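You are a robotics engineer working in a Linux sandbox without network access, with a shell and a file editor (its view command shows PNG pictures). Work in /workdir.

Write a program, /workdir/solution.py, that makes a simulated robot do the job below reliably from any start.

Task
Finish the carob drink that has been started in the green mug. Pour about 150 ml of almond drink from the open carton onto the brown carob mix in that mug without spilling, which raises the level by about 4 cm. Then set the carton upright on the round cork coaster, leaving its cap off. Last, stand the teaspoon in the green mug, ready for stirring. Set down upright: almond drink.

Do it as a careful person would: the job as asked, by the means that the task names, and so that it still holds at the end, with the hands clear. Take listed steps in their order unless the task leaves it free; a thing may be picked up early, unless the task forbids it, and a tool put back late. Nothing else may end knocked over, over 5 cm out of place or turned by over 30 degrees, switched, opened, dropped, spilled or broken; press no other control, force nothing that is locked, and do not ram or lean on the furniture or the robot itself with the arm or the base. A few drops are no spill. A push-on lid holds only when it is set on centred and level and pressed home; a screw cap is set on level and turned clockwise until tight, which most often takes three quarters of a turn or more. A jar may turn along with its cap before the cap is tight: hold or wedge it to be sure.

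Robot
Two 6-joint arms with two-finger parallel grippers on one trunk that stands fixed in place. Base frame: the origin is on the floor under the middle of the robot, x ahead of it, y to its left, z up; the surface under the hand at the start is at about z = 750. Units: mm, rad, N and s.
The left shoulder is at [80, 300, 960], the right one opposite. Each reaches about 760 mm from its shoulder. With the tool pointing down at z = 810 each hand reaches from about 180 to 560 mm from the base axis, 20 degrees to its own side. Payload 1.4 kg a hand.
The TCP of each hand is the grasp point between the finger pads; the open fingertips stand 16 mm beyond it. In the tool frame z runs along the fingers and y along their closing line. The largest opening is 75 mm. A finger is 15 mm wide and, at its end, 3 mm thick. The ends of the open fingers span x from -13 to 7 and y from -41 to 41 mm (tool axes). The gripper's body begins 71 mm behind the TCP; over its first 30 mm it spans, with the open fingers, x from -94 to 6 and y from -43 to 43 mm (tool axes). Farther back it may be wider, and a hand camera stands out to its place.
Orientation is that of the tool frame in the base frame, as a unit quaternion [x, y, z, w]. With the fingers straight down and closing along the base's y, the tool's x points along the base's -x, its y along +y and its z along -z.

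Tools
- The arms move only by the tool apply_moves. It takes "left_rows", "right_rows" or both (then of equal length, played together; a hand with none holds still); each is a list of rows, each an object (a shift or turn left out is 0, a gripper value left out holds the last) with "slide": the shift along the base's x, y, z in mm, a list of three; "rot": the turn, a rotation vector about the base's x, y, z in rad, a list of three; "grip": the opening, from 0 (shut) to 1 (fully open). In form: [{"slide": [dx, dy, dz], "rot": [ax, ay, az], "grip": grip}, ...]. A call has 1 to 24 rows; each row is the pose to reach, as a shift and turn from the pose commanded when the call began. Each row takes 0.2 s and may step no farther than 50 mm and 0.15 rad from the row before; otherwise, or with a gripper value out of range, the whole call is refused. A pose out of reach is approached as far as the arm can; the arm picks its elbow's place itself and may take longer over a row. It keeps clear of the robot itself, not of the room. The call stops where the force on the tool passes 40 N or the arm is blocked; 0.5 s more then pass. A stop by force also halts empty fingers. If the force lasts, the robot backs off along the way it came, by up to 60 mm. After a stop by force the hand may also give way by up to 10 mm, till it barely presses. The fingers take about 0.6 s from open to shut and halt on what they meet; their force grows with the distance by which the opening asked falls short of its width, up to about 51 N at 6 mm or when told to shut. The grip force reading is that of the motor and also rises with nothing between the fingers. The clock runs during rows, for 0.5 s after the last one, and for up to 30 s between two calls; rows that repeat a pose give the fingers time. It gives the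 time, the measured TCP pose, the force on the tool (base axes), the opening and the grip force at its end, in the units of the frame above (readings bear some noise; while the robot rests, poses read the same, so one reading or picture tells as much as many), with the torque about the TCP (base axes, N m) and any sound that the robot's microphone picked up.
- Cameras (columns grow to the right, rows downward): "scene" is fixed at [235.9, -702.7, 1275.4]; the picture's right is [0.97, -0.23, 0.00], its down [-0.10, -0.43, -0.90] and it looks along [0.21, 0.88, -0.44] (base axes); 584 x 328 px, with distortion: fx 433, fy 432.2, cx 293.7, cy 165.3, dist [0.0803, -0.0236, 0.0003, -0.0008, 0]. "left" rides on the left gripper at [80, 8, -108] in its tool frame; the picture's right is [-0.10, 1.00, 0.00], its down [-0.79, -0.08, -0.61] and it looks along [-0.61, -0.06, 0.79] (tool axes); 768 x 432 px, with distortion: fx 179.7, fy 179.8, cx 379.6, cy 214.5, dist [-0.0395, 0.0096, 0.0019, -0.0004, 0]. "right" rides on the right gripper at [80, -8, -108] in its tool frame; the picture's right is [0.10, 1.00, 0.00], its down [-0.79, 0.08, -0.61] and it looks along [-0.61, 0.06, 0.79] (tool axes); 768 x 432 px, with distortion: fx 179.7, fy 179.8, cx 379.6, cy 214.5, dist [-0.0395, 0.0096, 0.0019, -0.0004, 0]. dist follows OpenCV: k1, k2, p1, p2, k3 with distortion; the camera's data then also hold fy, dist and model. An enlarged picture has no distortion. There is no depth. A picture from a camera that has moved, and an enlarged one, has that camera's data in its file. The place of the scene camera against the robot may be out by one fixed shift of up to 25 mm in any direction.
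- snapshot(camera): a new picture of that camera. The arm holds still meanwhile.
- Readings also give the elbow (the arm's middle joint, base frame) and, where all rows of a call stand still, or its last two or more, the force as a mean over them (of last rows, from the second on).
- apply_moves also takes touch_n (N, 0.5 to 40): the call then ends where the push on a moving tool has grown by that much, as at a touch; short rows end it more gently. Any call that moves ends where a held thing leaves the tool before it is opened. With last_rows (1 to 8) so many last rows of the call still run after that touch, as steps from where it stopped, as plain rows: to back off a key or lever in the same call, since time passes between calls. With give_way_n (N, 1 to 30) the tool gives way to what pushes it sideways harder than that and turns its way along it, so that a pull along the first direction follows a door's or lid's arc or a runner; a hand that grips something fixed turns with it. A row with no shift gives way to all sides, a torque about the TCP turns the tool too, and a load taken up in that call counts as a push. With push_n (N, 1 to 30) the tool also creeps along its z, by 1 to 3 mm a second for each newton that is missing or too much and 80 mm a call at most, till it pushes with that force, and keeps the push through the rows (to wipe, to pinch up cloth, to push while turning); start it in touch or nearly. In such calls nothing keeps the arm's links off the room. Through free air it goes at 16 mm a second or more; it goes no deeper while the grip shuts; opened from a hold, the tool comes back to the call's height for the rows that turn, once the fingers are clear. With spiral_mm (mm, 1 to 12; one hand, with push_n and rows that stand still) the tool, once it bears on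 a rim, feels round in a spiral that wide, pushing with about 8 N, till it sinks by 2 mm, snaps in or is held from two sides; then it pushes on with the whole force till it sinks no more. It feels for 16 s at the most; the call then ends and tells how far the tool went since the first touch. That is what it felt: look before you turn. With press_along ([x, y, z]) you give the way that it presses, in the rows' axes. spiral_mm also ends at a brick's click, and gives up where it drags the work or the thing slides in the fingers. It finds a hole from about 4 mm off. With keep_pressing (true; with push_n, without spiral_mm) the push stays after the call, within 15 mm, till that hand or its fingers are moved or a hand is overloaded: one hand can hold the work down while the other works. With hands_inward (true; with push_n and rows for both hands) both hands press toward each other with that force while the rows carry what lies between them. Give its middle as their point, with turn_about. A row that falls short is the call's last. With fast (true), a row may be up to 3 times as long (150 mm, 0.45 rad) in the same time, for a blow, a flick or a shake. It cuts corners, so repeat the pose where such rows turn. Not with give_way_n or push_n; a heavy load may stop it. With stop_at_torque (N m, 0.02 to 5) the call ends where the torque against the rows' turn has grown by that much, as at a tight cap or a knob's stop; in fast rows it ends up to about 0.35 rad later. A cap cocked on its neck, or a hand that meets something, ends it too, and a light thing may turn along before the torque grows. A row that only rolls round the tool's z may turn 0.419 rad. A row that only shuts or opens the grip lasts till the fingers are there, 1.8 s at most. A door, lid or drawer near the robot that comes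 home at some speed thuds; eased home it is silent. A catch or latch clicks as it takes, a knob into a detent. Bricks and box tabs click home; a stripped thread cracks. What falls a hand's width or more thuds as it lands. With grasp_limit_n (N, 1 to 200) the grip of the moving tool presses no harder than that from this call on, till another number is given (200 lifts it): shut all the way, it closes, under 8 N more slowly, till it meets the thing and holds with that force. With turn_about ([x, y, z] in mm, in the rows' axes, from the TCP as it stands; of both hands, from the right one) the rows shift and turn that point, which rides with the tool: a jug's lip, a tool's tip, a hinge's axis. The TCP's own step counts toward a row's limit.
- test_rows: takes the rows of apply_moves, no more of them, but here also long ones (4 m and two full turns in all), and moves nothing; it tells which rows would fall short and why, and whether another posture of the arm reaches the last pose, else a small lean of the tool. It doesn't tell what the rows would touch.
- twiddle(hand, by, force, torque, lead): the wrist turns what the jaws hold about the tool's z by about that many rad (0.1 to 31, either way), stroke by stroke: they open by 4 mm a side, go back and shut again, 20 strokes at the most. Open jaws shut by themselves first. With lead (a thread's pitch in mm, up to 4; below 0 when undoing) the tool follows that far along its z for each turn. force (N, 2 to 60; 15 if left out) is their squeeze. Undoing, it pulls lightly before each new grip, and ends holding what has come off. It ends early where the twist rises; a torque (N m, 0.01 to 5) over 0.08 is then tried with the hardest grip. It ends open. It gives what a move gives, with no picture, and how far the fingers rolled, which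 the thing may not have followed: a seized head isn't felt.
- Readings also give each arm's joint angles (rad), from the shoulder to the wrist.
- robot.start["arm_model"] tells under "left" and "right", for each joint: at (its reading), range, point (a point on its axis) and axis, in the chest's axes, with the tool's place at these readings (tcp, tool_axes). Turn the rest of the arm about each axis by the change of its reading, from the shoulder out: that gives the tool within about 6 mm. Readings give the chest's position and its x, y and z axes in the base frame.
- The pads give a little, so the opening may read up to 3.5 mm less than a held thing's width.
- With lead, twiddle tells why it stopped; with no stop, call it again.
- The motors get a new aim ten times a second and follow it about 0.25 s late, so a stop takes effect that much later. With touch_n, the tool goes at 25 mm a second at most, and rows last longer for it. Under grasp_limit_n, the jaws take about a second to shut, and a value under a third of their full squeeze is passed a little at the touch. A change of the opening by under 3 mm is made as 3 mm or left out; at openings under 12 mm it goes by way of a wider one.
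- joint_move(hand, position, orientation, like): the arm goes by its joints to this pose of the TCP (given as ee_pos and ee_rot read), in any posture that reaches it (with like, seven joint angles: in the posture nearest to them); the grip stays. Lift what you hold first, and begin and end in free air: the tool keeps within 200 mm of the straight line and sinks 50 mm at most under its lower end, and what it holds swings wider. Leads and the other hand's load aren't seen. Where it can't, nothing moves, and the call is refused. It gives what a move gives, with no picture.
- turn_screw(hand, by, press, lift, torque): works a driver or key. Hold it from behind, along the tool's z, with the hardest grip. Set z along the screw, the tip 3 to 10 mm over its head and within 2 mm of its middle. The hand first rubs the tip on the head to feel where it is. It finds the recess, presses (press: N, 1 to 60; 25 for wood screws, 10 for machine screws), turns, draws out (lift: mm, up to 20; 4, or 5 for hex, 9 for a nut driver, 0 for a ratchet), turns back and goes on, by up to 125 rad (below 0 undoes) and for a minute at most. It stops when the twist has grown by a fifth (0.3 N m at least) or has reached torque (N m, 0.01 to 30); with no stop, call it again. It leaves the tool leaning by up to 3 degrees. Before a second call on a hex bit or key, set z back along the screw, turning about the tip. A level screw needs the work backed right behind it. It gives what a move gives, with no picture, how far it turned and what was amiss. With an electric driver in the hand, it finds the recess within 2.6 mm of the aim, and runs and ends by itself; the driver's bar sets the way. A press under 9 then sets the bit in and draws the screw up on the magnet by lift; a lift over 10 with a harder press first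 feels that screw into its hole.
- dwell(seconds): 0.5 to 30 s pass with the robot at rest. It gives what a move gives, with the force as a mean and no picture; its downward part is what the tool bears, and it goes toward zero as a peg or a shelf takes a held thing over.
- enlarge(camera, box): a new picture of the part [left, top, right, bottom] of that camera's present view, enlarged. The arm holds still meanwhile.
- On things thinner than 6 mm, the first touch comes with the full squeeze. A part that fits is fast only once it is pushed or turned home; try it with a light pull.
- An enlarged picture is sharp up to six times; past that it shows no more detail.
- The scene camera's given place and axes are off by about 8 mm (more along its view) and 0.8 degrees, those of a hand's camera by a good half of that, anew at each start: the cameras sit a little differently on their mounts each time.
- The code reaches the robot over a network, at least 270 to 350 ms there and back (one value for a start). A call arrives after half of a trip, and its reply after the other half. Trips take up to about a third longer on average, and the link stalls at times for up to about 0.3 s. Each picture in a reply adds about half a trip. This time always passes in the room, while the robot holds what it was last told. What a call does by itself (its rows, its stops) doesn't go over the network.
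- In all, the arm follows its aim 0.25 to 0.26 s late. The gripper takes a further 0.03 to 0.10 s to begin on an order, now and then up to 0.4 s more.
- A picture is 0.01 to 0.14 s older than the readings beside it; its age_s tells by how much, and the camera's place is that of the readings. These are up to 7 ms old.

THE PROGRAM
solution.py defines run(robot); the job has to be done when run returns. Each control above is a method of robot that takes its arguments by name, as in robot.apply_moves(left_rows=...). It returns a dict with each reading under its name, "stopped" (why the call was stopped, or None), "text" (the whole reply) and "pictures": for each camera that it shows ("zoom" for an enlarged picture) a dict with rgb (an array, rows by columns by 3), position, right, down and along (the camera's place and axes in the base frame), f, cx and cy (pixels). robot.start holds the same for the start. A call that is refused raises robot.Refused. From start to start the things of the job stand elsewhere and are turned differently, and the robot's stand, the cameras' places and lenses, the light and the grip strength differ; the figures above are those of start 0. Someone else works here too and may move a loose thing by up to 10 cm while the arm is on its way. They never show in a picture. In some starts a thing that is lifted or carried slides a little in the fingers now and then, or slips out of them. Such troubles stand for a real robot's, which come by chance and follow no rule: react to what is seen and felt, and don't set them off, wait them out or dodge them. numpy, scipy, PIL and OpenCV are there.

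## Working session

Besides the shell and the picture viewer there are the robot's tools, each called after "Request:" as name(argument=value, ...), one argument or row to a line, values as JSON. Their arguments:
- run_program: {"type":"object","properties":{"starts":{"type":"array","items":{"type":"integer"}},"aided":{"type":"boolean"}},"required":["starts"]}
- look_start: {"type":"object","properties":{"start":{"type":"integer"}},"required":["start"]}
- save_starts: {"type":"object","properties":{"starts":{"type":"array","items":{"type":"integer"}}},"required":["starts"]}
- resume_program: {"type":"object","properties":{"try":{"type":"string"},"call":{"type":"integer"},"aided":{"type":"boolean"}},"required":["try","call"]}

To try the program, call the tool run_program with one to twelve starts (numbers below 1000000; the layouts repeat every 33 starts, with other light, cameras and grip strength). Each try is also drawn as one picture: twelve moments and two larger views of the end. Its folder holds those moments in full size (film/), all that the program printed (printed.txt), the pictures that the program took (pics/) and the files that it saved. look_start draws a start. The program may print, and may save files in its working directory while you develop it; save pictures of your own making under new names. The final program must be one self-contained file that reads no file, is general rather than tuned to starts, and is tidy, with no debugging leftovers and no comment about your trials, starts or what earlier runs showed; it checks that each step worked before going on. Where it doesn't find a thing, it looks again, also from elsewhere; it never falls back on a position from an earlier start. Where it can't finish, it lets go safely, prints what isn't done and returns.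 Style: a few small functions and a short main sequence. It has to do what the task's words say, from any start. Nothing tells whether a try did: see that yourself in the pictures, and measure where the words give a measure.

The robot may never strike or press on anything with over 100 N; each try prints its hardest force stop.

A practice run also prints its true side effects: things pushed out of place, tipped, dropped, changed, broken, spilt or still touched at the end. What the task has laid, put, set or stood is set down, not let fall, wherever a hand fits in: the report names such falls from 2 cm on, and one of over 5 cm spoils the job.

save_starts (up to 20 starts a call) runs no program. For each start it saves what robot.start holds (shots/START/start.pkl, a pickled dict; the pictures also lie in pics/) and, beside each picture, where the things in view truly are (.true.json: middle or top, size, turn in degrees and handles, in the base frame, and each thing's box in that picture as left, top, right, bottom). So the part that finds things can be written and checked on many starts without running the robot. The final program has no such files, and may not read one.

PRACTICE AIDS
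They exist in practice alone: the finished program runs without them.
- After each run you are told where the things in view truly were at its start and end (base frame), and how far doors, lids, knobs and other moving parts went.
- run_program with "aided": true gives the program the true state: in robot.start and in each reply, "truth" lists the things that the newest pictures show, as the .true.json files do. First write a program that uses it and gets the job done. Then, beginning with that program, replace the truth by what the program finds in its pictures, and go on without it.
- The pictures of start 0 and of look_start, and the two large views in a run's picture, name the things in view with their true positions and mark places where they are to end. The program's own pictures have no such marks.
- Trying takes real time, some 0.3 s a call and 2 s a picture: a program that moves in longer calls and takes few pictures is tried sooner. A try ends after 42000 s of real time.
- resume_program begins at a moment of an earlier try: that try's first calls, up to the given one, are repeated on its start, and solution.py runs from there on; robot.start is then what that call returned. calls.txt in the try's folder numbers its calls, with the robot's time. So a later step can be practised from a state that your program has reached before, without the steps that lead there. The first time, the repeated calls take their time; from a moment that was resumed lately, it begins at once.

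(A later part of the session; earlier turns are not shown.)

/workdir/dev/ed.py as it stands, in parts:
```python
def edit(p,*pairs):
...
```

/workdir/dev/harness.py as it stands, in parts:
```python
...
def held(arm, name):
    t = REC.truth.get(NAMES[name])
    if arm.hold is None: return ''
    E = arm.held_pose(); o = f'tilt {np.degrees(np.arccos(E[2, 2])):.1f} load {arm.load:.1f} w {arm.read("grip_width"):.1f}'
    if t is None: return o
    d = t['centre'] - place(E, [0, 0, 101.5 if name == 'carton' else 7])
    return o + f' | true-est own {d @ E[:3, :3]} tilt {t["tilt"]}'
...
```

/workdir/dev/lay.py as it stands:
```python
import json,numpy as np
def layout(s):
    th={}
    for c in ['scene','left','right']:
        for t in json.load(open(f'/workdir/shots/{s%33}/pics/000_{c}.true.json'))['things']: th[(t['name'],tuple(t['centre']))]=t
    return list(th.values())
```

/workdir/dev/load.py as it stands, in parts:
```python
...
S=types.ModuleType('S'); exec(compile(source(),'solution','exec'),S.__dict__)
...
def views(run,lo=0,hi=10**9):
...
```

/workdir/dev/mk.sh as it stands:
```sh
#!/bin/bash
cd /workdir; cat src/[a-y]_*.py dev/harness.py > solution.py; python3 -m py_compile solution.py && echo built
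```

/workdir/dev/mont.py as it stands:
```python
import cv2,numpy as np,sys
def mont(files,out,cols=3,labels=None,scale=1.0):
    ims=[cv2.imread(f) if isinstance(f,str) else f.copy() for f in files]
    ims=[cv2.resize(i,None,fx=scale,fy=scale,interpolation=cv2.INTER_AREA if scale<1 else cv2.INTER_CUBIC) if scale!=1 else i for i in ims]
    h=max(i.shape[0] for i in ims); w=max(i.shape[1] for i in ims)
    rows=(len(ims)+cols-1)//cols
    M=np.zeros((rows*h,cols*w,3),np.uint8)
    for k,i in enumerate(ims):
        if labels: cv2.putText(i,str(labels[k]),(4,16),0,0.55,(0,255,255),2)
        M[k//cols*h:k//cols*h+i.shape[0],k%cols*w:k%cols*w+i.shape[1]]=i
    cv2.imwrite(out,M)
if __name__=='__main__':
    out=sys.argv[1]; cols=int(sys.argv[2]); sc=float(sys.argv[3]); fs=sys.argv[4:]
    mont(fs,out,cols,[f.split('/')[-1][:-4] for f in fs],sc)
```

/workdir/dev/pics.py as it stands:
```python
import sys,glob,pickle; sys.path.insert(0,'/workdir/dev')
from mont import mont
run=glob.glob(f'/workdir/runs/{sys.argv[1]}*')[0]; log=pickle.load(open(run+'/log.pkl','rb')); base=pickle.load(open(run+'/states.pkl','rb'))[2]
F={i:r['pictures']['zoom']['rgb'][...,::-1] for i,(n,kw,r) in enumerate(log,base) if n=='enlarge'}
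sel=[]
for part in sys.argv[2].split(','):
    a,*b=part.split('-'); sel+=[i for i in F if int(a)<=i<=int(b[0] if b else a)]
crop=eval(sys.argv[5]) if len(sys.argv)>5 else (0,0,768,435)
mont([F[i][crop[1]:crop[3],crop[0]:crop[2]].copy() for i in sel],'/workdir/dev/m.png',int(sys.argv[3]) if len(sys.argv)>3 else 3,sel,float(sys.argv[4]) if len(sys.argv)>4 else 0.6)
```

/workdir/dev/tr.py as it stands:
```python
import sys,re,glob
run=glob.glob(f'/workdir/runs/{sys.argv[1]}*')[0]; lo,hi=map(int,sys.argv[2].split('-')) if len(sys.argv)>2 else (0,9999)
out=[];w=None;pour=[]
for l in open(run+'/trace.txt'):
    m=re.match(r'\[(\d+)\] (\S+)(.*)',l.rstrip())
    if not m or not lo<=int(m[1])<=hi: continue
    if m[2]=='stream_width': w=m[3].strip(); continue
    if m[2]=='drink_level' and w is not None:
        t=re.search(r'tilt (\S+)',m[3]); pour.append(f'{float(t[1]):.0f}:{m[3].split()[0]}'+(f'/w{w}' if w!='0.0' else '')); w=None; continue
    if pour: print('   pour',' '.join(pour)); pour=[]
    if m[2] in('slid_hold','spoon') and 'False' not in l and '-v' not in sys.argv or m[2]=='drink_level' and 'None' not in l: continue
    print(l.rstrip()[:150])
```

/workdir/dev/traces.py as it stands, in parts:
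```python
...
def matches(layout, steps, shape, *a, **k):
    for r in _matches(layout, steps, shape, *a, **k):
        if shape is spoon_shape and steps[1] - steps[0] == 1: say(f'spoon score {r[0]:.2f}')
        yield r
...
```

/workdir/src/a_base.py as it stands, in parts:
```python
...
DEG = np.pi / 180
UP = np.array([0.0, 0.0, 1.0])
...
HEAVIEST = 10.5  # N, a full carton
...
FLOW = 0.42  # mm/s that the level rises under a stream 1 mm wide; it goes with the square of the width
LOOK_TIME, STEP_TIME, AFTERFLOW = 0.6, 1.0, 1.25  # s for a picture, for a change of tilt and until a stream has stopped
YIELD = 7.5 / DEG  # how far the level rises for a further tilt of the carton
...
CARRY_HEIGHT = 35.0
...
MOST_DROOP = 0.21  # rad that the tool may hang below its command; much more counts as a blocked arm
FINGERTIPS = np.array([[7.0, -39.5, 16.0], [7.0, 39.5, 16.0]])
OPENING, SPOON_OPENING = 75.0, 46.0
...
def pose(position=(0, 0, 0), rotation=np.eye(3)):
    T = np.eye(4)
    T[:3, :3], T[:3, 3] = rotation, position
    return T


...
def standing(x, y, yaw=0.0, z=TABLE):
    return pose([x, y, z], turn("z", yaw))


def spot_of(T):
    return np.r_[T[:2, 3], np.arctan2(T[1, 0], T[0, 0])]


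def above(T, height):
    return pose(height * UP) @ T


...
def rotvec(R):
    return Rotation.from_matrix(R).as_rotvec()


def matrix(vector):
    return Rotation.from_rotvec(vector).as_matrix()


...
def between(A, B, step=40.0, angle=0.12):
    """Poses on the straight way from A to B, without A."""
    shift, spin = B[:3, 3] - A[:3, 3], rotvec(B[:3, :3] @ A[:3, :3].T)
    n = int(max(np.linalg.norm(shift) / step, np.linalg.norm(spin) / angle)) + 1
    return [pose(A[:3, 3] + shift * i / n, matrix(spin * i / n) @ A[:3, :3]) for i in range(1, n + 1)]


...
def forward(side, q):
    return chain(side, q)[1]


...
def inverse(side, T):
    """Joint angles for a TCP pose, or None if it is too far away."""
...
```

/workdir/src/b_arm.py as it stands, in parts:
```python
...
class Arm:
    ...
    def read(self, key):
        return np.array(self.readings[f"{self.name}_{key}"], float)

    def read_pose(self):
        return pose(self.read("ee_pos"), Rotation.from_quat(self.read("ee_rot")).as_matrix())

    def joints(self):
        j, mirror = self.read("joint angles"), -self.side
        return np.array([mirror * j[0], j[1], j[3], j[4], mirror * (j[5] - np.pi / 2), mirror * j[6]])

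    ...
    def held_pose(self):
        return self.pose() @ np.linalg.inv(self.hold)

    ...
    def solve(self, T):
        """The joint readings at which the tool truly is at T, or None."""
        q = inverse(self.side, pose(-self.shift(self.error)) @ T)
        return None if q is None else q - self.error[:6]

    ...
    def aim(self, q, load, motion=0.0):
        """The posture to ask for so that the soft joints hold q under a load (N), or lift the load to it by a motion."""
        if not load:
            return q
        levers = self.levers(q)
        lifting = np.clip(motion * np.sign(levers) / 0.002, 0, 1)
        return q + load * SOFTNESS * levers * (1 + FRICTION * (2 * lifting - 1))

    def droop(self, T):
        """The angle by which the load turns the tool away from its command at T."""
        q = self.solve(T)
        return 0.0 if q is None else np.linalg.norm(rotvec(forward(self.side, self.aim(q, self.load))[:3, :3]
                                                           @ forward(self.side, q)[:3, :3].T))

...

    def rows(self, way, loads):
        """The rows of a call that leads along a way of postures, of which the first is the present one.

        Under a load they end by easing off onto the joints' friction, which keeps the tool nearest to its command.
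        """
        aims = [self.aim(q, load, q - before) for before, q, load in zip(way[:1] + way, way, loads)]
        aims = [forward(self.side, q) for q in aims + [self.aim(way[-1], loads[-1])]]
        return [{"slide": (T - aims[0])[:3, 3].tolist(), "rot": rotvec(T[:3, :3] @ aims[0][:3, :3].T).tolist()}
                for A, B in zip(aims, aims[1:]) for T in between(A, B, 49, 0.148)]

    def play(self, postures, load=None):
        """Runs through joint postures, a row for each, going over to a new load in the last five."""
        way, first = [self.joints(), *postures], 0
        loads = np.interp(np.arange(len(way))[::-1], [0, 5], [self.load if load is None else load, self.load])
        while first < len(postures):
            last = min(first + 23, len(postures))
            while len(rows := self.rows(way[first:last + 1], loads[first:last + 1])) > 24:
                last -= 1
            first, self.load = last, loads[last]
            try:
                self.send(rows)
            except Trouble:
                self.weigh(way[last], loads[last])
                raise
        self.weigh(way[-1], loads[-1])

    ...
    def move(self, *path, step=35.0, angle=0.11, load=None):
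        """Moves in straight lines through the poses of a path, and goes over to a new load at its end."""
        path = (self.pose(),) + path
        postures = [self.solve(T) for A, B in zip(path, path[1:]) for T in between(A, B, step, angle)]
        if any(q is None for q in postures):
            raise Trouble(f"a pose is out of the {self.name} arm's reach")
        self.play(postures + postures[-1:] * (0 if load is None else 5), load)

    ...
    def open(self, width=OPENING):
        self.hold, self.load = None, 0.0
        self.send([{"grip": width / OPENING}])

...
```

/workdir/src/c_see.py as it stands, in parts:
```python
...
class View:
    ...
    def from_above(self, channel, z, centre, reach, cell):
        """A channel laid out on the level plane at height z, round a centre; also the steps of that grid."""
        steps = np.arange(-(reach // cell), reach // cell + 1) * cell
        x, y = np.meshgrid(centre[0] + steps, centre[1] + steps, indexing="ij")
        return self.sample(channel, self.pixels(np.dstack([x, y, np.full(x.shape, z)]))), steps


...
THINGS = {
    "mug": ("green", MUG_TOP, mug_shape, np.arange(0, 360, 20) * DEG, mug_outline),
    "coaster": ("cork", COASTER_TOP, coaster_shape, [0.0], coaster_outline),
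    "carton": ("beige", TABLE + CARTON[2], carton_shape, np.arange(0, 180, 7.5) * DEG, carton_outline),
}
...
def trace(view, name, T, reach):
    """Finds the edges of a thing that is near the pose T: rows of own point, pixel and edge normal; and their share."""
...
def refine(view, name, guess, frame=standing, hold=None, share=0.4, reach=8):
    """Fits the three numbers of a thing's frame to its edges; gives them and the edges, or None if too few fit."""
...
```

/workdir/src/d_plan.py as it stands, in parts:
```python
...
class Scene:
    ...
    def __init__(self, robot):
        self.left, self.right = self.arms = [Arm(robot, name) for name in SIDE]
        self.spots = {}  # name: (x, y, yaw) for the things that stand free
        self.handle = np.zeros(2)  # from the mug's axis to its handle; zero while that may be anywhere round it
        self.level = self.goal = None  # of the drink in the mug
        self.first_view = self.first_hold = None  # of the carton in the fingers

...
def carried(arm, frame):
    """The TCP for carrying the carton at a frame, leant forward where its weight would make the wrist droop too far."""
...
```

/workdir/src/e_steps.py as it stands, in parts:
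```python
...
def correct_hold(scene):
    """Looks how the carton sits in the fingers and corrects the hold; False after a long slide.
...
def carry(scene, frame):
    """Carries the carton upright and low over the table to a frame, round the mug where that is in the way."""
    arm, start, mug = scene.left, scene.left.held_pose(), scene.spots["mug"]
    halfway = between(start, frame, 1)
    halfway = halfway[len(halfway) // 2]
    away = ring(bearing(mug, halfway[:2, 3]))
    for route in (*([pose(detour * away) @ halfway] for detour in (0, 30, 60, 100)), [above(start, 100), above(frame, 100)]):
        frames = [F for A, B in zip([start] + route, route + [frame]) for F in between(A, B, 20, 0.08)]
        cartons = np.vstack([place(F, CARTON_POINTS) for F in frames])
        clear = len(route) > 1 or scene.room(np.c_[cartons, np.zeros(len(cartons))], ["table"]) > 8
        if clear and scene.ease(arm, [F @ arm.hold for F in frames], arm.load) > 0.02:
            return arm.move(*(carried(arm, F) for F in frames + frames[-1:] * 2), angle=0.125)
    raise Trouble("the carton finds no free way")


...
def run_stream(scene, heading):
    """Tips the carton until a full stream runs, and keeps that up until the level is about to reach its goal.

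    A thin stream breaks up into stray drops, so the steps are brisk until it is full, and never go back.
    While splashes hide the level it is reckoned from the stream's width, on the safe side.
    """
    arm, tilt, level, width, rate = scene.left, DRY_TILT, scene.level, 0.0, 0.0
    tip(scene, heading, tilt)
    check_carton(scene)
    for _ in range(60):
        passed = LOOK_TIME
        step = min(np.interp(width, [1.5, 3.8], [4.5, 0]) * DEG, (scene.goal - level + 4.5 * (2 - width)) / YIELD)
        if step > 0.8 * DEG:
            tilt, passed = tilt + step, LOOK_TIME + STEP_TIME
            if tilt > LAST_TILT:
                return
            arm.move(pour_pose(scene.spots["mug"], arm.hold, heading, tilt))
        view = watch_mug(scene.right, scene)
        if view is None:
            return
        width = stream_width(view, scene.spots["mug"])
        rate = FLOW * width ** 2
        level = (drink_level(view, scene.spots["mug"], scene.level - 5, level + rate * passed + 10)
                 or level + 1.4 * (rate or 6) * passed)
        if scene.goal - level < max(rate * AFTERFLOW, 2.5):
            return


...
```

```bash
cd /workdir/dev; python3 tr.py 036 | cut -c1-200; cat calls.py; python3 - <<'E'
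import pickle, numpy as np
np.set_printoptions(precision=3, suppress=True, linewidth=200)
L=pickle.load(open('../runs/036_start107/log.pkl','rb'))
k=[i for i,(n,kw,r) in enumerate(L) if r.get('stopped')][0]
for i in range(k-3,k+1):
    n,kw,r=L[i]
    print(i+51,n)
    if 'left_rows' in kw:
        for row in kw['left_rows']: print('  ',np.round(row.get('slide',0),1),np.round(row.get('rot',0),3))
        print(r['left_ee_pos'],r['left_ee_rot'],r['left_joint angles'],r['left_force'])
E
```

```text
[51] > survey t=118.3
[76] survey [('coaster', 'err [-4. -2.]'), ('mug', 'err [-4. -2.]'), ('carton', 'err [-2. -3.] -1deg'), True, False]
[76] > pour_drink t=166.7
[76] > take_carton t=166.7
[79] sight left carton [563. 132.] err [ 5. -2.] -1deg
[87] grasp_carton True pitch 18 hold-grip [-0. -0.  0.] w 58.1
[88] !! stopped stopped in row 6 (left hand): the arm was blocked; the commanded pose is no
[88] lift_carton raised the left arm was stopped: stopped in row 6 (left hand): the arm was blocked; the commanded pose is now the measured one
[88] take_carton raised the left arm was stopped: stopped in row 6 (left hand): the arm was blocked; the commanded pose is now the measured one
[88] pour_drink raised the left arm was stopped: stopped in row 6 (left hand): the arm was blocked; the commanded pose is now the measured one
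[88] > let_go t=202.0
[92] set_down [548. 136.] aim [548. 136.]
import sys,glob,pickle,numpy as np
np.set_printoptions(precision=1,suppress=True)
run=glob.glob(f'/workdir/runs/{sys.argv[1]}*')[0]; log=pickle.load(open(run+'/log.pkl','rb')); base=pickle.load(open(run+'/states.pkl','rb'))[2]
lo,hi=map(int,sys.argv[2].split('-')); h=sys.argv[3] if len(sys.argv)>3 else 'left'; thing=sys.argv[4] if len(sys.argv)>4 else 'almond drink carton'
for i,(n,kw,r) in enumerate(log,base):
    if lo<=i<=hi:
        t=[t for t in r.get('truth') or [] if t['name']==thing]
        tt=f"true {t[0]['centre']} yaw {t[0]['yaw']} tilt {t[0].get('tilt')}" if t else ''
        if n=='apply_moves': print(i,[f'{k}:{len(v) if isinstance(v,list) else v}' for k,v in kw.items()],'t',r['clock'],r[h+'_ee_pos'],'F',r[h+'_force'],'w',r[h+'_grip_width'],'gf',r[h+'_gripper_force'],r['stopped'] or '',tt)
        else: print(i,n,kw.get('camera'),tt)
85 apply_moves
   [ -0.7   0.5 -10.5] [ 0.003 -0.005 -0.004]
   [ -0.7   0.5 -10.5] [ 0.003 -0.005 -0.004]
[537.6, 135.7, 893.0] [0.184, 0.758, -0.164, 0.604] [0.255, 0.469, 0.0, 2.306, -0.977, 1.33, -0.028] [0.5, -0.5, 2.8]
86 apply_moves
   0 0
[537.3, 135.9, 892.8] [0.185, 0.758, -0.164, 0.604] [0.255, 0.468, 0.0, 2.306, -0.977, 1.326, -0.03] [-1.8, -0.3, -0.4]
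87 enlarge
88 apply_moves
   [ 4.4 -1.4 11.1] [-0.01  -0.038 -0.001]
   [ 8.4 -2.7 22.3] [-0.021 -0.076 -0.002]
   [12.1 -3.8 33.7] [-0.031 -0.114 -0.004]
   [21.6 -6.5 76.9] [-0.055 -0.203 -0.005]
   [ 24.3  -7.5 107.9] [-0.069 -0.255 -0.006]
   [17.7 -5.7 77.9] [-0.052 -0.192 -0.006]
[532.7, 137.2, 893.8] [0.184, 0.773, -0.164, 0.585] [0.253, 0.429, 0.0, 2.297, -0.88, 1.326, -0.028] [-0.8, -0.1, -0.9]
```

```bash
cd /workdir/dev; sed -n 84,90p ../runs/036_start107/calls.txt; cat > x6.py <<'E'
def experiment(scene, robot):
    arm = scene.left
    def send(rows):
        r = robot.apply_moves(left_rows=rows); arm.readings.update(r); return r['stopped']
    def row(s, r): return {'slide': list(map(float, s)), 'rot': list(map(float, r))}
    home = arm.read_pose(); axis = home[:3, 1] * np.sign(np.cross(home[:3, 1], home[:3, 2])[2]) * -1
    def ramp_test(name, dz, da, repeat, n):
        T0 = arm.read_pose(); cmd = T0.copy()
        for k in range(1, n + 1):
            st = send([row(dz * UP, da * axis)] * repeat); cmd = pose(cmd[:3, 3] + dz * UP, matrix(da * axis) @ cmd[:3, :3])
            if st: print(name, 'STOP', k, st[11:40], 'prev', last); return
            M = arm.read_pose(); last = f'{np.linalg.norm(cmd[:3, 3] - M[:3, 3]):.0f}mm {np.linalg.norm(rotvec(cmd[:3, :3] @ M[:3, :3].T)):.3f}rad F{arm.read("force")[2]:.0f}'
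        print(name, 'no stop', last)
        send([row(-dz * n * f * UP, -da * n * f * axis) for f in (0.2, 0.4, 0.6, 0.8, 1)])
    def pulse(name, dz, da, hold, back, after):
        n = 4
        rows = [row(dz * f / n * UP, da * f / n * axis) for f in range(1, n + 1)] + [row(dz * UP, da * axis)] * hold
        rows += [row(dz * f * UP, da * f * axis) for f in np.linspace(1, back, 3)[1:]] + [row(dz * back * UP, da * back * axis)] * after
        st = send(rows); print(name, dz, da, 'rows', len(rows), st and st[11:40])
        if not st: send([row(-dz * back * f * UP, -da * back * f * axis) for f in (0.5, 1)])
    ramp_test('both', -6, 0.016, 1, 22)
    ramp_test('both x4', -6, 0.016, 4, 22)
    ramp_test('pos', -6, 0, 1, 18)
    for hold, after in ((0, 0), (0, 3), (3, 3)): pulse(f'pulse hold {hold} after {after}', -115, 0.3, hold, 0.5, after)
E
echo '036_start107 87 exec(open("/workdir/dev/x6.py").read(), globals()); experiment(scene, robot)' > resume.txt; sh mk.sh
```

```text
84 195.6 s apply_moves
85 196.8 s apply_moves
86 198.9 s apply_moves
87 199.2 s enlarge
88 202.0 s apply_moves
89 202.4 s enlarge
90 205.2 s apply_moves
built
```

Request:
resume_program(
  try="036_start107",
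  call=87,
  aided=true,
)

```text
start 107: the program ran to its end; ended at 286 s after 64 calls; force stops 0; side effects: almond carton tipped; almond carton is still touched; picture: runs/037_start107/film.png
truly, at the start (base frame, mm): almond drink carton middle [363.0, 113.0, 851.0], turned 120.0 degrees; mug middle [526.0, 4.0, 797.0], turned 93.0 degrees; coaster middle [526.0, 279.0, 753.0], turned 5.0 degrees; teaspoon middle [359.0, -100.0, 757.0], turned 44.0 degrees; lid middle [350.0, 320.0, 755.0], turned -90.0 degrees; kitchen scale tare button middle [472.0, 441.0, 769.0], slid to -0.0 (shut 0.0, open 2.0); lid middle [675.0, 275.0, 849.0], turned -75.0 degrees; kitchen scale middle [555.0, 500.0, 759.0], turned -87.0 degrees; carob jar middle [675.0, 275.0, 801.0], turned -75.0 degrees; small dish middle [675.0, -345.0, 763.0], turned -90.0 degrees; napkin middle [561.0, -576.0, 752.0], its own corners [[489.0, -491.0, 751.0], [486.0, -503.0, 752.0], [494.0, -500.0, 753.0], [496.0, -499.0, 755.0]], 27% lying open; small dish middle [715.0, 40.0, 763.0], turned -90.0 degrees
truly, at the end (base frame, mm): almond drink carton middle [637.0, 78.0, 833.0], turned 149.0 degrees; mug middle [526.0, 4.0, 797.0], turned 93.0 degrees; coaster middle [526.0, 279.0, 753.0], turned 5.0 degrees; teaspoon middle [359.0, -100.0, 757.0], turned 44.0 degrees; small dish middle [715.0, 40.0, 763.0], turned -90.0 degrees; lid middle [675.0, 275.0, 849.0], turned -75.0 degrees; carob jar middle [675.0, 275.0, 801.0], turned -75.0 degrees; painted mug middle [790.0, -98.0, 801.0], turned -90.0 degrees; syrup bottle middle [915.0, 120.0, 833.0], turned -96.0 degrees; lid middle [920.0, 15.0, 844.0], turned -80.0 degrees; syrup bottle flip lid middle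 [915.0, 120.0, 921.0], turned to -0.0 degrees (shut 0.0, open 150.0); spice jar middle [920.0, 15.0, 800.0], turned -80.0 degrees; lid middle [350.0, 320.0, 755.0], turned -90.0 degrees; cereal bowl middle [895.0, -210.0, 784.0], turned -90.0 degrees; kitchen scale tare button middle [472.0, 441.0, 769.0], slid to -0.0 (shut 0.0, open 2.0); small dish middle [675.0, -345.0, 763.0], turned -90.0 degrees
truly, parts that move: kitchen scale tare button slides from 0 (shut) to 2 (open) mm: -0 at the start, -0 to -0 on the way, -0 at the end; syrup bottle flip lid turns from 0 (shut) to 150 (open) degrees: -0 at the start, -0 to -0 on the way, -0 at the end
both STOP 20 row 1 (left hand): the arm wa prev 122mm 0.371rad F16
both x4 STOP 19 row 4 (left hand): the arm wa prev 101mm 0.280rad F10
pos no stop 106mm 0.277rad F18
pulse hold 0 after 0 -115 0.3 rows 6 None
pulse hold 0 after 3 -115 0.3 rows 9 None
pulse hold 3 after 3 -115 0.3 rows 12 None
```

```bash
cd /workdir/dev; python3 - <<'E'
from load import *
np.set_printoptions(precision=3, suppress=True, linewidth=200)
L=pickle.load(open('../runs/037_start107/log.pkl','rb'))
from scipy.spatial.transform import Rotation as R
def P(r): return S.pose(r['left_ee_pos'],R.from_quat(r['left_ee_rot']).as_matrix())
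L0=pickle.load(open('../runs/036_start107/log.pkl','rb'))
cmd=P(L0[86-51][2]); t=0
for i,(n,kw,r) in enumerate(L[1:],1):
    row=kw['left_rows'][-1]; cmd=S.pose(cmd[:3,3]+row['slide'],S.matrix(row['rot'])@cmd[:3,:3]); M=P(r)
    qc,qm=S.inverse(1,cmd),S.inverse(1,M)
    if i in (5,10,15,17,18,19,20,25,30,35,36,37,38,39,45,50,55,56,57) or i>57: print(i,len(kw['left_rows']),'dt %.1f'%(r['clock']-t),'%.0f mm %.3f rad'%(np.linalg.norm((cmd-M)[:3,3]),np.linalg.norm(S.rotvec(cmd[:3,:3]@M[:3,:3].T))),'dq',None if qc is None else qc-qm,'M',M[:3,3].round(),r['left_force'],'STOP' if r['stopped'] else '')
    t=r['clock']
    if r['stopped']: cmd=M
E
```

```text
5 1 dt 1.1 30 mm 0.094 rad dq [-0.003  0.031  0.001  0.062 -0.025  0.015] M [544. 131. 892.] [-8.3, 3.1, 7.4] 
10 1 dt 1.0 64 mm 0.198 rad dq [-0.001  0.047  0.019  0.134 -0.038  0.03 ] M [558. 123. 892.] [-6.3, 2.1, 11.2] 
15 1 dt 1.1 97 mm 0.302 rad dq [ 0.002  0.062  0.034  0.209 -0.052  0.044] M [573. 114. 890.] [-5.7, 1.9, 11.7] 
17 1 dt 1.0 109 mm 0.332 rad dq [ 0.004  0.07   0.045  0.22  -0.057  0.049] M [579. 110. 889.] [-5.3, 1.9, 13.2] 
18 1 dt 1.1 116 mm 0.351 rad dq [ 0.006  0.076  0.046  0.232 -0.058  0.051] M [581. 108. 888.] [-4.4, 1.7, 13.7] 
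19 1 dt 1.0 122 mm 0.370 rad dq [ 0.005  0.08   0.048  0.245 -0.063  0.053] M [584. 107. 888.] [-5.5, 0.9, 15.8] 
20 1 dt 1.5 137 mm 0.414 rad dq [ 0.006  0.095  0.048  0.275 -0.074  0.063] M [588. 103. 896.] [-2.2, 1.8, 1.7] STOP
25 4 dt 1.6 29 mm 0.075 rad dq [ 0.002  0.025  0.013  0.04  -0.008  0.021] M [595.  98. 893.] [-5.5, 2.1, 5.8] 
30 4 dt 1.7 58 mm 0.158 rad dq [ 0.003  0.039  0.033  0.091 -0.018  0.035] M [606.  92. 890.] [-3.9, 0.7, 7.8] 
35 4 dt 1.7 86 mm 0.239 rad dq [ 0.01   0.049  0.05   0.146 -0.023  0.043] M [617.  83. 884.] [-0.7, -1.2, 9.8] 
36 4 dt 1.7 91 mm 0.250 rad dq [ 0.014  0.053  0.058  0.146 -0.021  0.042] M [619.  80. 882.] [-0.8, -1.1, 8.9] 
37 4 dt 1.7 97 mm 0.267 rad dq [ 0.014  0.058  0.054  0.163 -0.022  0.046] M [621.  79. 881.] [-1.2, -1.5, 10.2] 
38 4 dt 1.6 101 mm 0.280 rad dq [ 0.017  0.06   0.056  0.171 -0.02   0.046] M [623.  77. 879.] [0.0, -1.2, 10.3] 
39 4 dt 2.1 113 mm 0.311 rad dq [ 0.018  0.07   0.059  0.191 -0.029  0.06 ] M [625.  73. 884.] [-1.1, 0.0, 1.1] STOP
45 1 dt 1.0 30 mm 0.075 rad dq [ 0.005  0.026  0.011  0.038 -0.006  0.007] M [631.  67. 876.] [-1.4, -0.3, 5.5] 
50 1 dt 1.1 58 mm 0.132 rad dq [ 0.003  0.06   0.02   0.056 -0.013  0.02 ] M [638.  64. 874.] [-7.8, 2.4, 13.3] 
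55 1 dt 1.1 93 mm 0.235 rad dq [ 0.001  0.081  0.03   0.128 -0.018  0.021] M [646.  62. 878.] [-8.1, 2.1, 16.2] 
56 1 dt 1.0 99 mm 0.256 rad dq [ 0.001  0.084  0.033  0.144 -0.019  0.021] M [647.  61. 878.] [-6.7, 3.5, 15.9] 
57 1 dt 1.0 106 mm 0.277 rad dq [ 0.001  0.087  0.036  0.159 -0.017  0.021] M [649.  61. 879.] [-6.6, 2.8, 18.1] 
58 5 dt 1.8 14 mm 0.015 rad dq [ 0.002 -0.033  0.008  0.009  0.007 -0.004] M [626.  73. 870.] [4.6, -1.8, -5.3] 
59 6 dt 2.0 43 mm 0.118 rad dq [ 0.003  0.014  0.041  0.067 -0.006  0.016] M [642.  64. 866.] [3.5, -1.1, 4.0] 
60 2 dt 1.3 15 mm 0.022 rad dq [ 0.002 -0.032  0.012 -0.003  0.001 -0.01 ] M [626.  72. 869.] [8.0, -2.7, -4.1] 
61 9 dt 2.7 43 mm 0.115 rad dq [ 0.002  0.015  0.043  0.061 -0.005  0.015] M [643.  65. 865.] [6.0, -2.1, 2.9] 
62 2 dt 1.2 15 mm 0.027 rad dq [ 0.002 -0.029  0.013 -0.01   0.003 -0.014] M [626.  73. 869.] [7.2, -3.7, -4.4] 
63 12 dt 3.2 45 mm 0.130 rad dq [ 0.001  0.011  0.041  0.081 -0.004  0.01 ] M [644.  65. 867.] [6.0, -2.4, 2.0] 
64 2 dt 1.2 14 mm 0.023 rad dq [ 0.004 -0.029  0.008 -0.002  0.008 -0.014] M [625.  72. 870.] [9.2, -2.8, -6.0] 
```

```bash
cd /workdir/dev; python3 - <<'E'
from ed import edit
edit('src/e_steps.py','frames + frames[-1:] * 2','frames')
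edit('src/b_arm.py',
('    def rows(self','    def play('),
'''    def rows(self, way, loads):
        """The rows of a call that leads along a way of postures, of which the first is the present one.

        Under a load they end by easing off onto the joints' friction, and rest there if they have led the tool by much:
        an arm that lags far behind at the end of a call counts as blocked.
        """
        aims = [self.aim(q, load, q - before) for before, q, load in zip(way[:1] + way, way, loads)]
        lead = np.linalg.norm((forward(self.side, aims[-1]) - forward(self.side, way[-min(len(way), 3)]))[:3, 3])
        aims = [forward(self.side, q) for q in aims + [self.aim(way[-1], loads[-1])] * (RESTS if loads[-1] and lead > 75 else 1)]
        return [{"slide": (T - aims[0])[:3, 3].tolist(), "rot": rotvec(T[:3, :3] @ aims[0][:3, :3].T).tolist()}
                for A, B in zip(aims, aims[1:]) for T in between(A, B, 49, 0.148)]

''')
edit('src/a_base.py','FINGERTIPS =','RESTS = 4\nFINGERTIPS =')
E
cat > x7.py <<'E'
def experiment(scene, robot):
    global RESTS
    arm = scene.left; T0 = arm.pose(); frame = standing(*spot_of(arm.held_pose()))
    for RESTS, share in ((4, 0.75), (4, 1.0), (3, 1.0), (2, 1.0), (4, 1.2), (1, 0.75), (1, 1.0)):
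        try:
            arm.play([arm.joints()] * 3 + [arm.solve(above(arm.pose(), height)) for height in (8, 20)], load=share * HEAVIEST)
            o = f'rose {arm.pose()[2, 3] - T0[2, 3]:.0f} load {arm.load:.1f};'
            arm.move(carried(arm, above(frame, CARRY_HEIGHT)), step=15, angle=0.08)
            o += f' rose {arm.pose()[2, 3] - T0[2, 3]:.0f} load {arm.load:.1f} droop {arm.droop(arm.pose()):.2f}'
        except Trouble as e: o = str(e)[25:60]
        correct_hold(scene); print(RESTS, share, o, 'slid', (arm.hold - scene.first_hold)[:3, 3], held(arm, 'carton')[:8])
        T = frame @ arm.hold
        arm.move(above(T, min(arm.pose()[2, 3] - T[2, 3], 10)), T, step=8, angle=0.06, load=0)
E
echo '036_start107 87 exec(open("/workdir/dev/x7.py").read(), globals()); scene.first_view = look_at_print(scene.left); scene.first_hold = scene.left.hold; scene.spots.pop("carton", 0); experiment(scene, robot)' > resume.txt; sh mk.sh
```

```text
built
```

Request:
resume_program(
  try="036_start107",
  call=87,
  aided=true,
)

```text
start 107: the program ran to its end; ended at 261 s after 27 calls; force stops 0; side effects: almond carton is still touched; picture: runs/038_start107/film.png
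truly, at the start (base frame, mm): almond drink carton middle [363.0, 113.0, 851.0], turned 120.0 degrees; mug middle [526.0, 4.0, 797.0], turned 93.0 degrees; coaster middle [526.0, 279.0, 753.0], turned 5.0 degrees; teaspoon middle [359.0, -100.0, 757.0], turned 44.0 degrees; lid middle [350.0, 320.0, 755.0], turned -90.0 degrees; kitchen scale tare button middle [472.0, 441.0, 769.0], slid to -0.0 (shut 0.0, open 2.0); lid middle [675.0, 275.0, 849.0], turned -75.0 degrees; kitchen scale middle [555.0, 500.0, 759.0], turned -87.0 degrees; carob jar middle [675.0, 275.0, 801.0], turned -75.0 degrees; small dish middle [675.0, -345.0, 763.0], turned -90.0 degrees; napkin middle [561.0, -576.0, 752.0], its own corners [[489.0, -491.0, 751.0], [486.0, -503.0, 752.0], [494.0, -500.0, 753.0], [496.0, -499.0, 755.0]], 27% lying open; small dish middle [715.0, 40.0, 763.0], turned -90.0 degrees
truly, at the end (base frame, mm): almond drink carton middle [561.0, 134.0, 852.0], turned 151.0 degrees; mug middle [526.0, 4.0, 797.0], turned 93.0 degrees; coaster middle [526.0, 279.0, 753.0], turned 5.0 degrees; teaspoon middle [359.0, -100.0, 757.0], turned 44.0 degrees; lid middle [675.0, 275.0, 849.0], turned -75.0 degrees; carob jar middle [675.0, 275.0, 801.0], turned -75.0 degrees; small dish middle [715.0, 40.0, 763.0], turned -90.0 degrees; lid middle [350.0, 320.0, 755.0], turned -90.0 degrees; kitchen scale tare button middle [472.0, 441.0, 769.0], slid to -0.0 (shut 0.0, open 2.0); painted mug middle [790.0, -98.0, 801.0], turned -90.0 degrees; syrup bottle flip lid middle [915.0, 120.0, 921.0], turned to -0.0 degrees (shut 0.0, open 150.0); syrup bottle middle [915.0, 120.0, 833.0], turned -96.0 degrees; kitchen scale middle [555.0, 500.0, 759.0], turned -87.0 degrees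; lid middle [920.0, 15.0, 844.0], turned -80.0 degrees; spice jar middle [920.0, 15.0, 800.0], turned -80.0 degrees; lid middle [890.0, 430.0, 859.0], turned -82.0 degrees
truly, parts that move: kitchen scale tare button slides from 0 (shut) to 2 (open) mm: -0 at the start, -0 to -0 on the way, -0 at the end; syrup bottle flip lid turns from 0 (shut) to 150 (open) degrees: -0 at the start, -0 to -0 on the way, -0 at the end
4 0.75 rose 2 load 10.5; rose 19 load 13.7 droop 0.28 slid [0. 0. 2.] tilt 14.
4 1.0 rose 6 load 12.7; rose 45 load 13.1 droop 0.27 slid [0. 0. 2.] tilt 16.
3 1.0 rose 11 load 12.6; rose 41 load 13.7 droop 0.28 slid [0. 0. 5.] tilt 16.
2 1.0 rose 12 load 12.3; rose 46 load 13.2 droop 0.27 slid [ 0.  0. 10.] tilt 13.
4 1.2  stopped in row 11 (left hand): the slid [ 0.  0. 10.] tilt 2.6
1 0.75  stopped in row 4 (left hand): the  slid [ 0.  0. 10.] tilt 14.
1 1.0  stopped in row 7 (left hand): the  slid [0. 0. 9.] tilt 2.9
```

```bash
cd /workdir/dev; python3 - <<'E'
from ed import edit
edit('src/a_base.py','RESTS = 4\n','')
edit('src/b_arm.py',
'''        aims = [forward(self.side, q) for q in aims + [self.aim(way[-1], loads[-1])] * (RESTS if loads[-1] and lead > 75 else 1)]
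''','''        aims += [self.aim(way[-1], loads[-1])] * (3 if loads[-1] and lead > 75 else 1)
        aims = [forward(self.side, q) for q in aims]
''')
E
echo '036_start107 76 attempt(robot, scene, pour_drink, 3) and attempt(robot, scene, set_carton_on_coaster, 3)' > resume.txt; sh mk.sh
```

```text
built
```

Request:
resume_program(
  try="036_start107",
  call=76,
  aided=true,
)

```text
start 107: the program ran to its end; ended at 325 s after 83 calls; force stops 0; side effects: none; picture: runs/039_start107/film.png
truly, at the start (base frame, mm): almond drink carton middle [363.0, 113.0, 851.0], turned 120.0 degrees; mug middle [526.0, 4.0, 797.0], turned 93.0 degrees; coaster middle [526.0, 279.0, 753.0], turned 5.0 degrees; teaspoon middle [359.0, -100.0, 757.0], turned 44.0 degrees; lid middle [350.0, 320.0, 755.0], turned -90.0 degrees; kitchen scale tare button middle [472.0, 441.0, 769.0], slid to -0.0 (shut 0.0, open 2.0); lid middle [675.0, 275.0, 849.0], turned -75.0 degrees; kitchen scale middle [555.0, 500.0, 759.0], turned -87.0 degrees; carob jar middle [675.0, 275.0, 801.0], turned -75.0 degrees; small dish middle [675.0, -345.0, 763.0], turned -90.0 degrees; napkin middle [561.0, -576.0, 752.0], its own corners [[489.0, -491.0, 751.0], [486.0, -503.0, 752.0], [494.0, -500.0, 753.0], [496.0, -499.0, 755.0]], 27% lying open; small dish middle [715.0, 40.0, 763.0], turned -90.0 degrees
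truly, at the end (base frame, mm): almond drink carton middle [529.0, 151.0, 851.0], turned 151.0 degrees; mug middle [526.0, 4.0, 797.0], turned 93.0 degrees; coaster middle [526.0, 279.0, 753.0], turned 5.0 degrees; teaspoon middle [359.0, -100.0, 757.0], turned 44.0 degrees; lid middle [350.0, 320.0, 755.0], turned -90.0 degrees; kitchen scale tare button middle [472.0, 441.0, 769.0], slid to -0.0 (shut 0.0, open 2.0)
truly, parts that move: kitchen scale tare button slides from 0 (shut) to 2 (open) mm: -0 at the start, -0 to -0 on the way, -0 at the end; syrup bottle flip lid turns from 0 (shut) to 150 (open) degrees: -0 at the start, -0 to -0 on the way, -0 at the end
[96] read_level True 23.5 goal 63.5
pour_drink: the left arm was stopped: stopped in row 5 (left hand): the arm was blocked; the commanded pose is now the measured one
[121] read_level True 22.6 goal 63.5
pour_drink: the left arm was stopped: stopped in row 12 (left hand): the arm was blocked; the commanded pose is now the measured one
[150] read_level True 23.0 goal 63.5
pour_drink: the left arm was stopped: stopped in row 3 (left hand): the arm was blocked; the commanded pose is now the measured one
```

```bash
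cd /workdir/dev; python3 tr.py 039 | cut -c1-200
```

```text
[76] > pour_drink t=166.7
[76] > take_carton t=166.7
[79] sight left carton NONE
[81] sight left carton NONE
[83] sight left carton [560. 132.] err [ 2. -2.] -0deg
[91] grasp_carton True pitch 18 hold-grip [-1. -0. -0.] w 58.5
[93] lift_carton tilt 11.5 load 7.6 w 58.1 | true-est own [-2.  1. -5.] tilt 12 droop 0.18
[94] get_ready_to_pour heading -30
[95] check_carton tilt 11.7 load 7.6 w 58.1 | true-est own [-2.  1. -5.] tilt 12
[96] read_level True 23.5 goal 63.5
[97] !! stopped stopped in row 5 (left hand): the arm was blocked; the commanded pose is no
[97] carry raised the left arm was stopped: stopped in row 5 (left hand): the arm was blocked; the commanded pose is now the measured one
[97] pour_drink raised the left arm was stopped: stopped in row 5 (left hand): the arm was blocked; the commanded pose is now the measured one
[97] > let_go t=204.1
[101] set_down [531. 149.] aim [532. 148.]
[105] > pour_drink t=221.6
[105] > take_carton t=221.6
[108] sight left carton [535. 148.] err [ 6. -2.] -0deg
[116] grasp_carton True pitch 18 hold-grip [-1. -0. -1.] w 58.1
[118] lift_carton tilt 8.4 load 7.8 w 58.1 | true-est own [-1.  0. -5.] tilt 9 droop 0.18
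[119] get_ready_to_pour heading -30
[120] check_carton tilt 8.4 load 7.8 w 58.1 | true-est own [-2. -0. -5.] tilt 9
[121] read_level True 22.6 goal 63.5
[122] carry off [-1.  1. -1.] tilt 0.6 load 7.9 w 58.1 | true-est own [-2. -2. -4.] tilt 1
[123] check_carton tilt 0.6 load 7.9 w 58.1 | true-est own [-2. -2. -4.] tilt 1
[125] !! stopped stopped in row 12 (left hand): the arm was blocked; the commanded pose is n
[126] pour_drink raised the left arm was stopped: stopped in row 12 (left hand): the arm was blocked; the commanded pose is now the measured one
[126] > let_go t=259.7
[130] set_down [555. 144.] aim [554. 145.]
[134] > pour_drink t=277.1
[134] > take_carton t=277.1
[137] sight left carton [558. 145.] err [ 3. -0.] -0deg
[145] grasp_carton True pitch 18 hold-grip [-1. -0. -1.] w 58.1
[147] lift_carton tilt 6.0 load 7.7 w 58.1 | true-est own [-2.  2. -6.] tilt 7 droop 0.19
[148] get_ready_to_pour heading -30
[149] check_carton tilt 6.0 load 7.7 w 58.1 | true-est own [-2.  1. -7.] tilt 7
[150] read_level True 23.0 goal 63.5
[151] !! stopped stopped in row 3 (left hand): the arm was blocked; the commanded pose is no
[151] carry raised the left arm was stopped: stopped in row 3 (left hand): the arm was blocked; the commanded pose is now the measured one
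[151] pour_drink raised the left arm was stopped: stopped in row 3 (left hand): the arm was blocked; the commanded pose is now the measured one
[151] > let_go t=307.3
[155] set_down [531. 149.] aim [530. 149.]
```

```bash
cd /workdir/dev; cat > rows.py <<'E'
from load import *
np.set_printoptions(precision=3, suppress=True, linewidth=200)
run=glob.glob(f'/workdir/runs/{sys.argv[1]}*')[0]; L=pickle.load(open(run+'/log.pkl','rb')); base=pickle.load(open(run+'/states.pkl','rb'))[2]
for c in map(int,sys.argv[2].split(',')):
    n,kw,r=L[c-base]; prev=[x[2] for x in L[:c-base] if 'left_ee_pos' in x[2]][-1]
    print(c,'from',prev['left_ee_pos'],np.array(prev['left_joint angles'])[[0,1,3,4,5,6]],'t',prev['clock'])
    for row in kw['left_rows']: print('  ',np.round(row.get('slide',0)),np.round(row.get('rot',0),3))
    print('  to',r['left_ee_pos'],np.array(r['left_joint angles'])[[0,1,3,4,5,6]],r['left_force'],'t',r['clock'],(r['stopped'] or '')[:30])
E
python3 rows.py 039 92,93,97,122,124,125,151; python3 pics.py 039 "79-83" 3 0.55
```

```text
92 from [537.9, 136.0, 890.0] [ 0.255  0.475  2.299 -0.967  1.33  -0.031] t 190.0
   [ 4. -1. 11.] [-0.01  -0.038 -0.001]
   [ 9. -3. 22.] [-0.021 -0.076 -0.003]
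   [12. -4. 34.] [-0.031 -0.114 -0.004]
   [22. -7. 77.] [-0.055 -0.203 -0.005]
   [ 25.  -8. 108.] [-0.069 -0.255 -0.006]
   [18. -6. 78.] [-0.052 -0.192 -0.006]
   [18. -6. 78.] [-0.052 -0.192 -0.006]
   [18. -6. 78.] [-0.052 -0.192 -0.006]
  to [538.1, 136.1, 900.4] [ 0.255  0.433  2.285 -0.901  1.332 -0.033] [2.5, 0.0, -7.8] t 193.0 
93 from [538.1, 136.1, 900.4] [ 0.255  0.433  2.285 -0.901  1.332 -0.033] t 193.0
   [12. -5. 46.] [ 0.013 -0.008  0.004]
   [17. -7. 57.] [0.046 0.059 0.008]
   [ 20. -10.  67.] [0.079 0.128 0.013]
   [14. -8. 28.] [0.101 0.203 0.011]
   [14. -8. 28.] [0.101 0.203 0.011]
   [14. -8. 28.] [0.101 0.203 0.011]
  to [550.2, 131.1, 943.6] [ 0.274  0.319  2.016 -0.325  1.372 -0.068] [-1.2, 0.9, -4.0] t 195.1 
97 from [550.0, 131.0, 943.1] [ 0.274  0.319  2.016 -0.325  1.372 -0.068] t 200.1
   [-2.  3. 23.] [-0.045 -0.126 -0.008]
   [-5.  6.  4.] [-0.06  -0.149 -0.013]
   [-9. 10.  1.] [-0.08  -0.198 -0.017]
   [-14.  14.  -3.] [-0.101 -0.245 -0.021]
   [-16.  15. -15.] [-0.089 -0.195 -0.017]
  to [524.2, 145.7, 893.6] [ 0.243  0.37   2.293 -0.742  1.326 -0.049] [0.7, -0.3, -2.8] t 204.1 stopped in row 5 (left hand): 
122 from [517.5, 146.7, 937.8] [ 0.251  0.213  2.236 -0.494  1.346 -0.065] t 247.6
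   [ 8. -2.  9.] [-0.029 -0.084 -0.008]
   [12. -2.  7.] [-0.046 -0.122 -0.012]
   [15. -2.  5.] [-0.062 -0.158 -0.015]
   [19. -2.  2.] [-0.077 -0.193 -0.019]
   [ 17.  -1. -10.] [-0.065 -0.142 -0.016]
  to [536.1, 143.4, 923.1] [ 0.237  0.353  2.288 -0.829  1.316 -0.047] [-3.4, 0.0, -7.0] t 251.0 
124 from [536.1, 143.4, 923.1] [ 0.237  0.353  2.288 -0.829  1.316 -0.047] t 251.0Traceback (most recent call last):
  File "/workdir/dev/rows.py", line 7, in <module>
    for row in kw['left_rows']: print('  ',np.round(row.get('slide',0)),np.round(row.get('rot',0),3))
               ~~^^^^^^^^^^^^^
KeyError: 'left_rows'
```

View /workdir/dev/m.png

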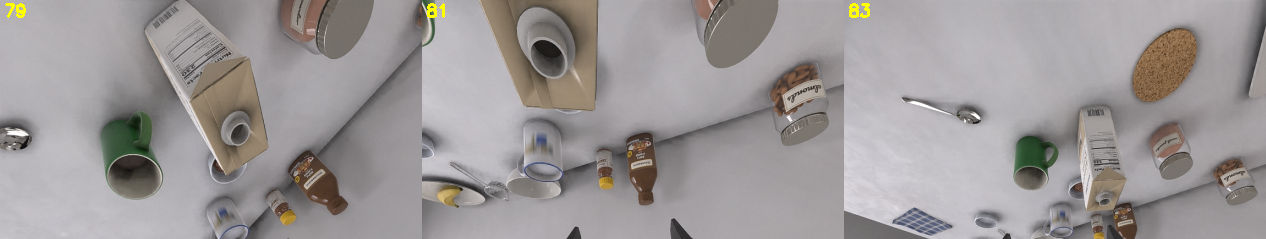

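```bash
cd /workdir/dev; python3 - <<'E'
from ed import edit
edit('src/b_arm.py',
('    def rows(self','        return [{"slide"'),
'''    def rows(self, way, loads):
        """The rows of a call that leads along a way of postures, of which the first is the present one.

        Under a load they end by easing off onto the joints' friction and resting there, so that the tool is near its
        command when the call ends; otherwise the arm would count as blocked.
        """
        aims = [self.aim(q, load, q - before) for before, q, load in zip(way[:1] + way, way, loads)]
        aims = [forward(self.side, q) for q in aims + [self.aim(way[-1], loads[-1])] * (3 if loads[-1] else 1)]
''')
edit('src/a_base.py','0.6, 1.0, 1.25','0.6, 1.4, 1.25')
edit('src/d_plan.py','''        self.first_view =''','''        self.wet_tilt = 0.0  # of the carton when the drink last ran
        self.first_view =''')
edit('src/e_steps.py',
'''        step = min(np.interp(width, [1.5, 3.8], [4.5, 0]) * DEG, (scene.goal - level + 4.5 * (2 - width)) / YIELD)
''','''        most = max((scene.goal - level + 4.5 * (2 - width)) / YIELD, scene.wet_tilt - 7 * DEG - tilt)
        step = min(np.interp(width, [1.5, 3.8], [4.5, 0]) * DEG, most)
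''',
'''        if scene.goal - level < max(rate * AFTERFLOW, 2.5):
''','''        if scene.goal - level < max(rate * AFTERFLOW, 2.5):
            scene.wet_tilt = tilt
''')
E
python3 - <<'E'
from load import *
import cv2
np.set_printoptions(precision=2,suppress=True)
V,P=views('039',78,84); V0,P0=views('036',78,80)
for v in (V[79],V0[79]):
    print(v.p.spots, v.arm.white, v.p.true['carton'])
    c=v.p.spots.get('carton',np.array([460,230]))
    channel,top,shape,angles,_=S.THINGS['carton']
    for score,off,ang in S.matches(*v.from_above(channel,top,c,180,3),shape,angles):
        g=np.r_[c[:2]+off,ang]; print(round(score,2),g,[round(S.trace(v,'carton',S.standing(*g),8)[1],2)],(S.refine(v,'carton',g,share=0.2) or [None])[0])
cv2.imwrite('m.png',np.hstack([np.uint8(255*v.channels['beige']) for v in (V[79],V0[79])])[::2,::2])
E
```

```text
{'coaster': array([522.39, 277.25,  -0.  ]), 'mug': array([522.77, -16.58,   0.  ]), 'carton': array([556.4 , 130.98,   2.62])} [ 0.01 -0.01  0.01] [558.   134.     2.64]
0.83 [580.4  124.98   2.62] [np.float64(0.71)] [582.42 123.52   2.64]
0.33 [523.4  151.98   2.75] [np.float64(0.29)] None
0.33 [628.4   91.98   2.49] [np.float64(0.16)] None
0.23 [559.4  154.98   1.05] [np.float64(0.12)] None
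0.23 [544.4  121.98   1.31] [np.float64(0.22)] None
{'coaster': array([522.39, 277.25,  -0.  ]), 'mug': array([522.77, -16.58,   0.  ]), 'carton': array([556.4 , 130.98,   2.62])} [ 0.01 -0.01  0.01] [558.   134.     2.64]
0.9 [562.4  130.98   2.62] [np.float64(1.0)] [562.62 131.53   2.62]
0.34 [511.4  157.98   2.75] [np.float64(0.31)] [510.91 161.05   2.62]
0.33 [610.4  103.98   2.62] [np.float64(0.19)] None
0.3 [703.4  115.98   1.57] [np.float64(0.35)] [700.77 122.81   1.64]
0.21 [541.4  187.98   1.57] [np.float64(0.15)] None
```

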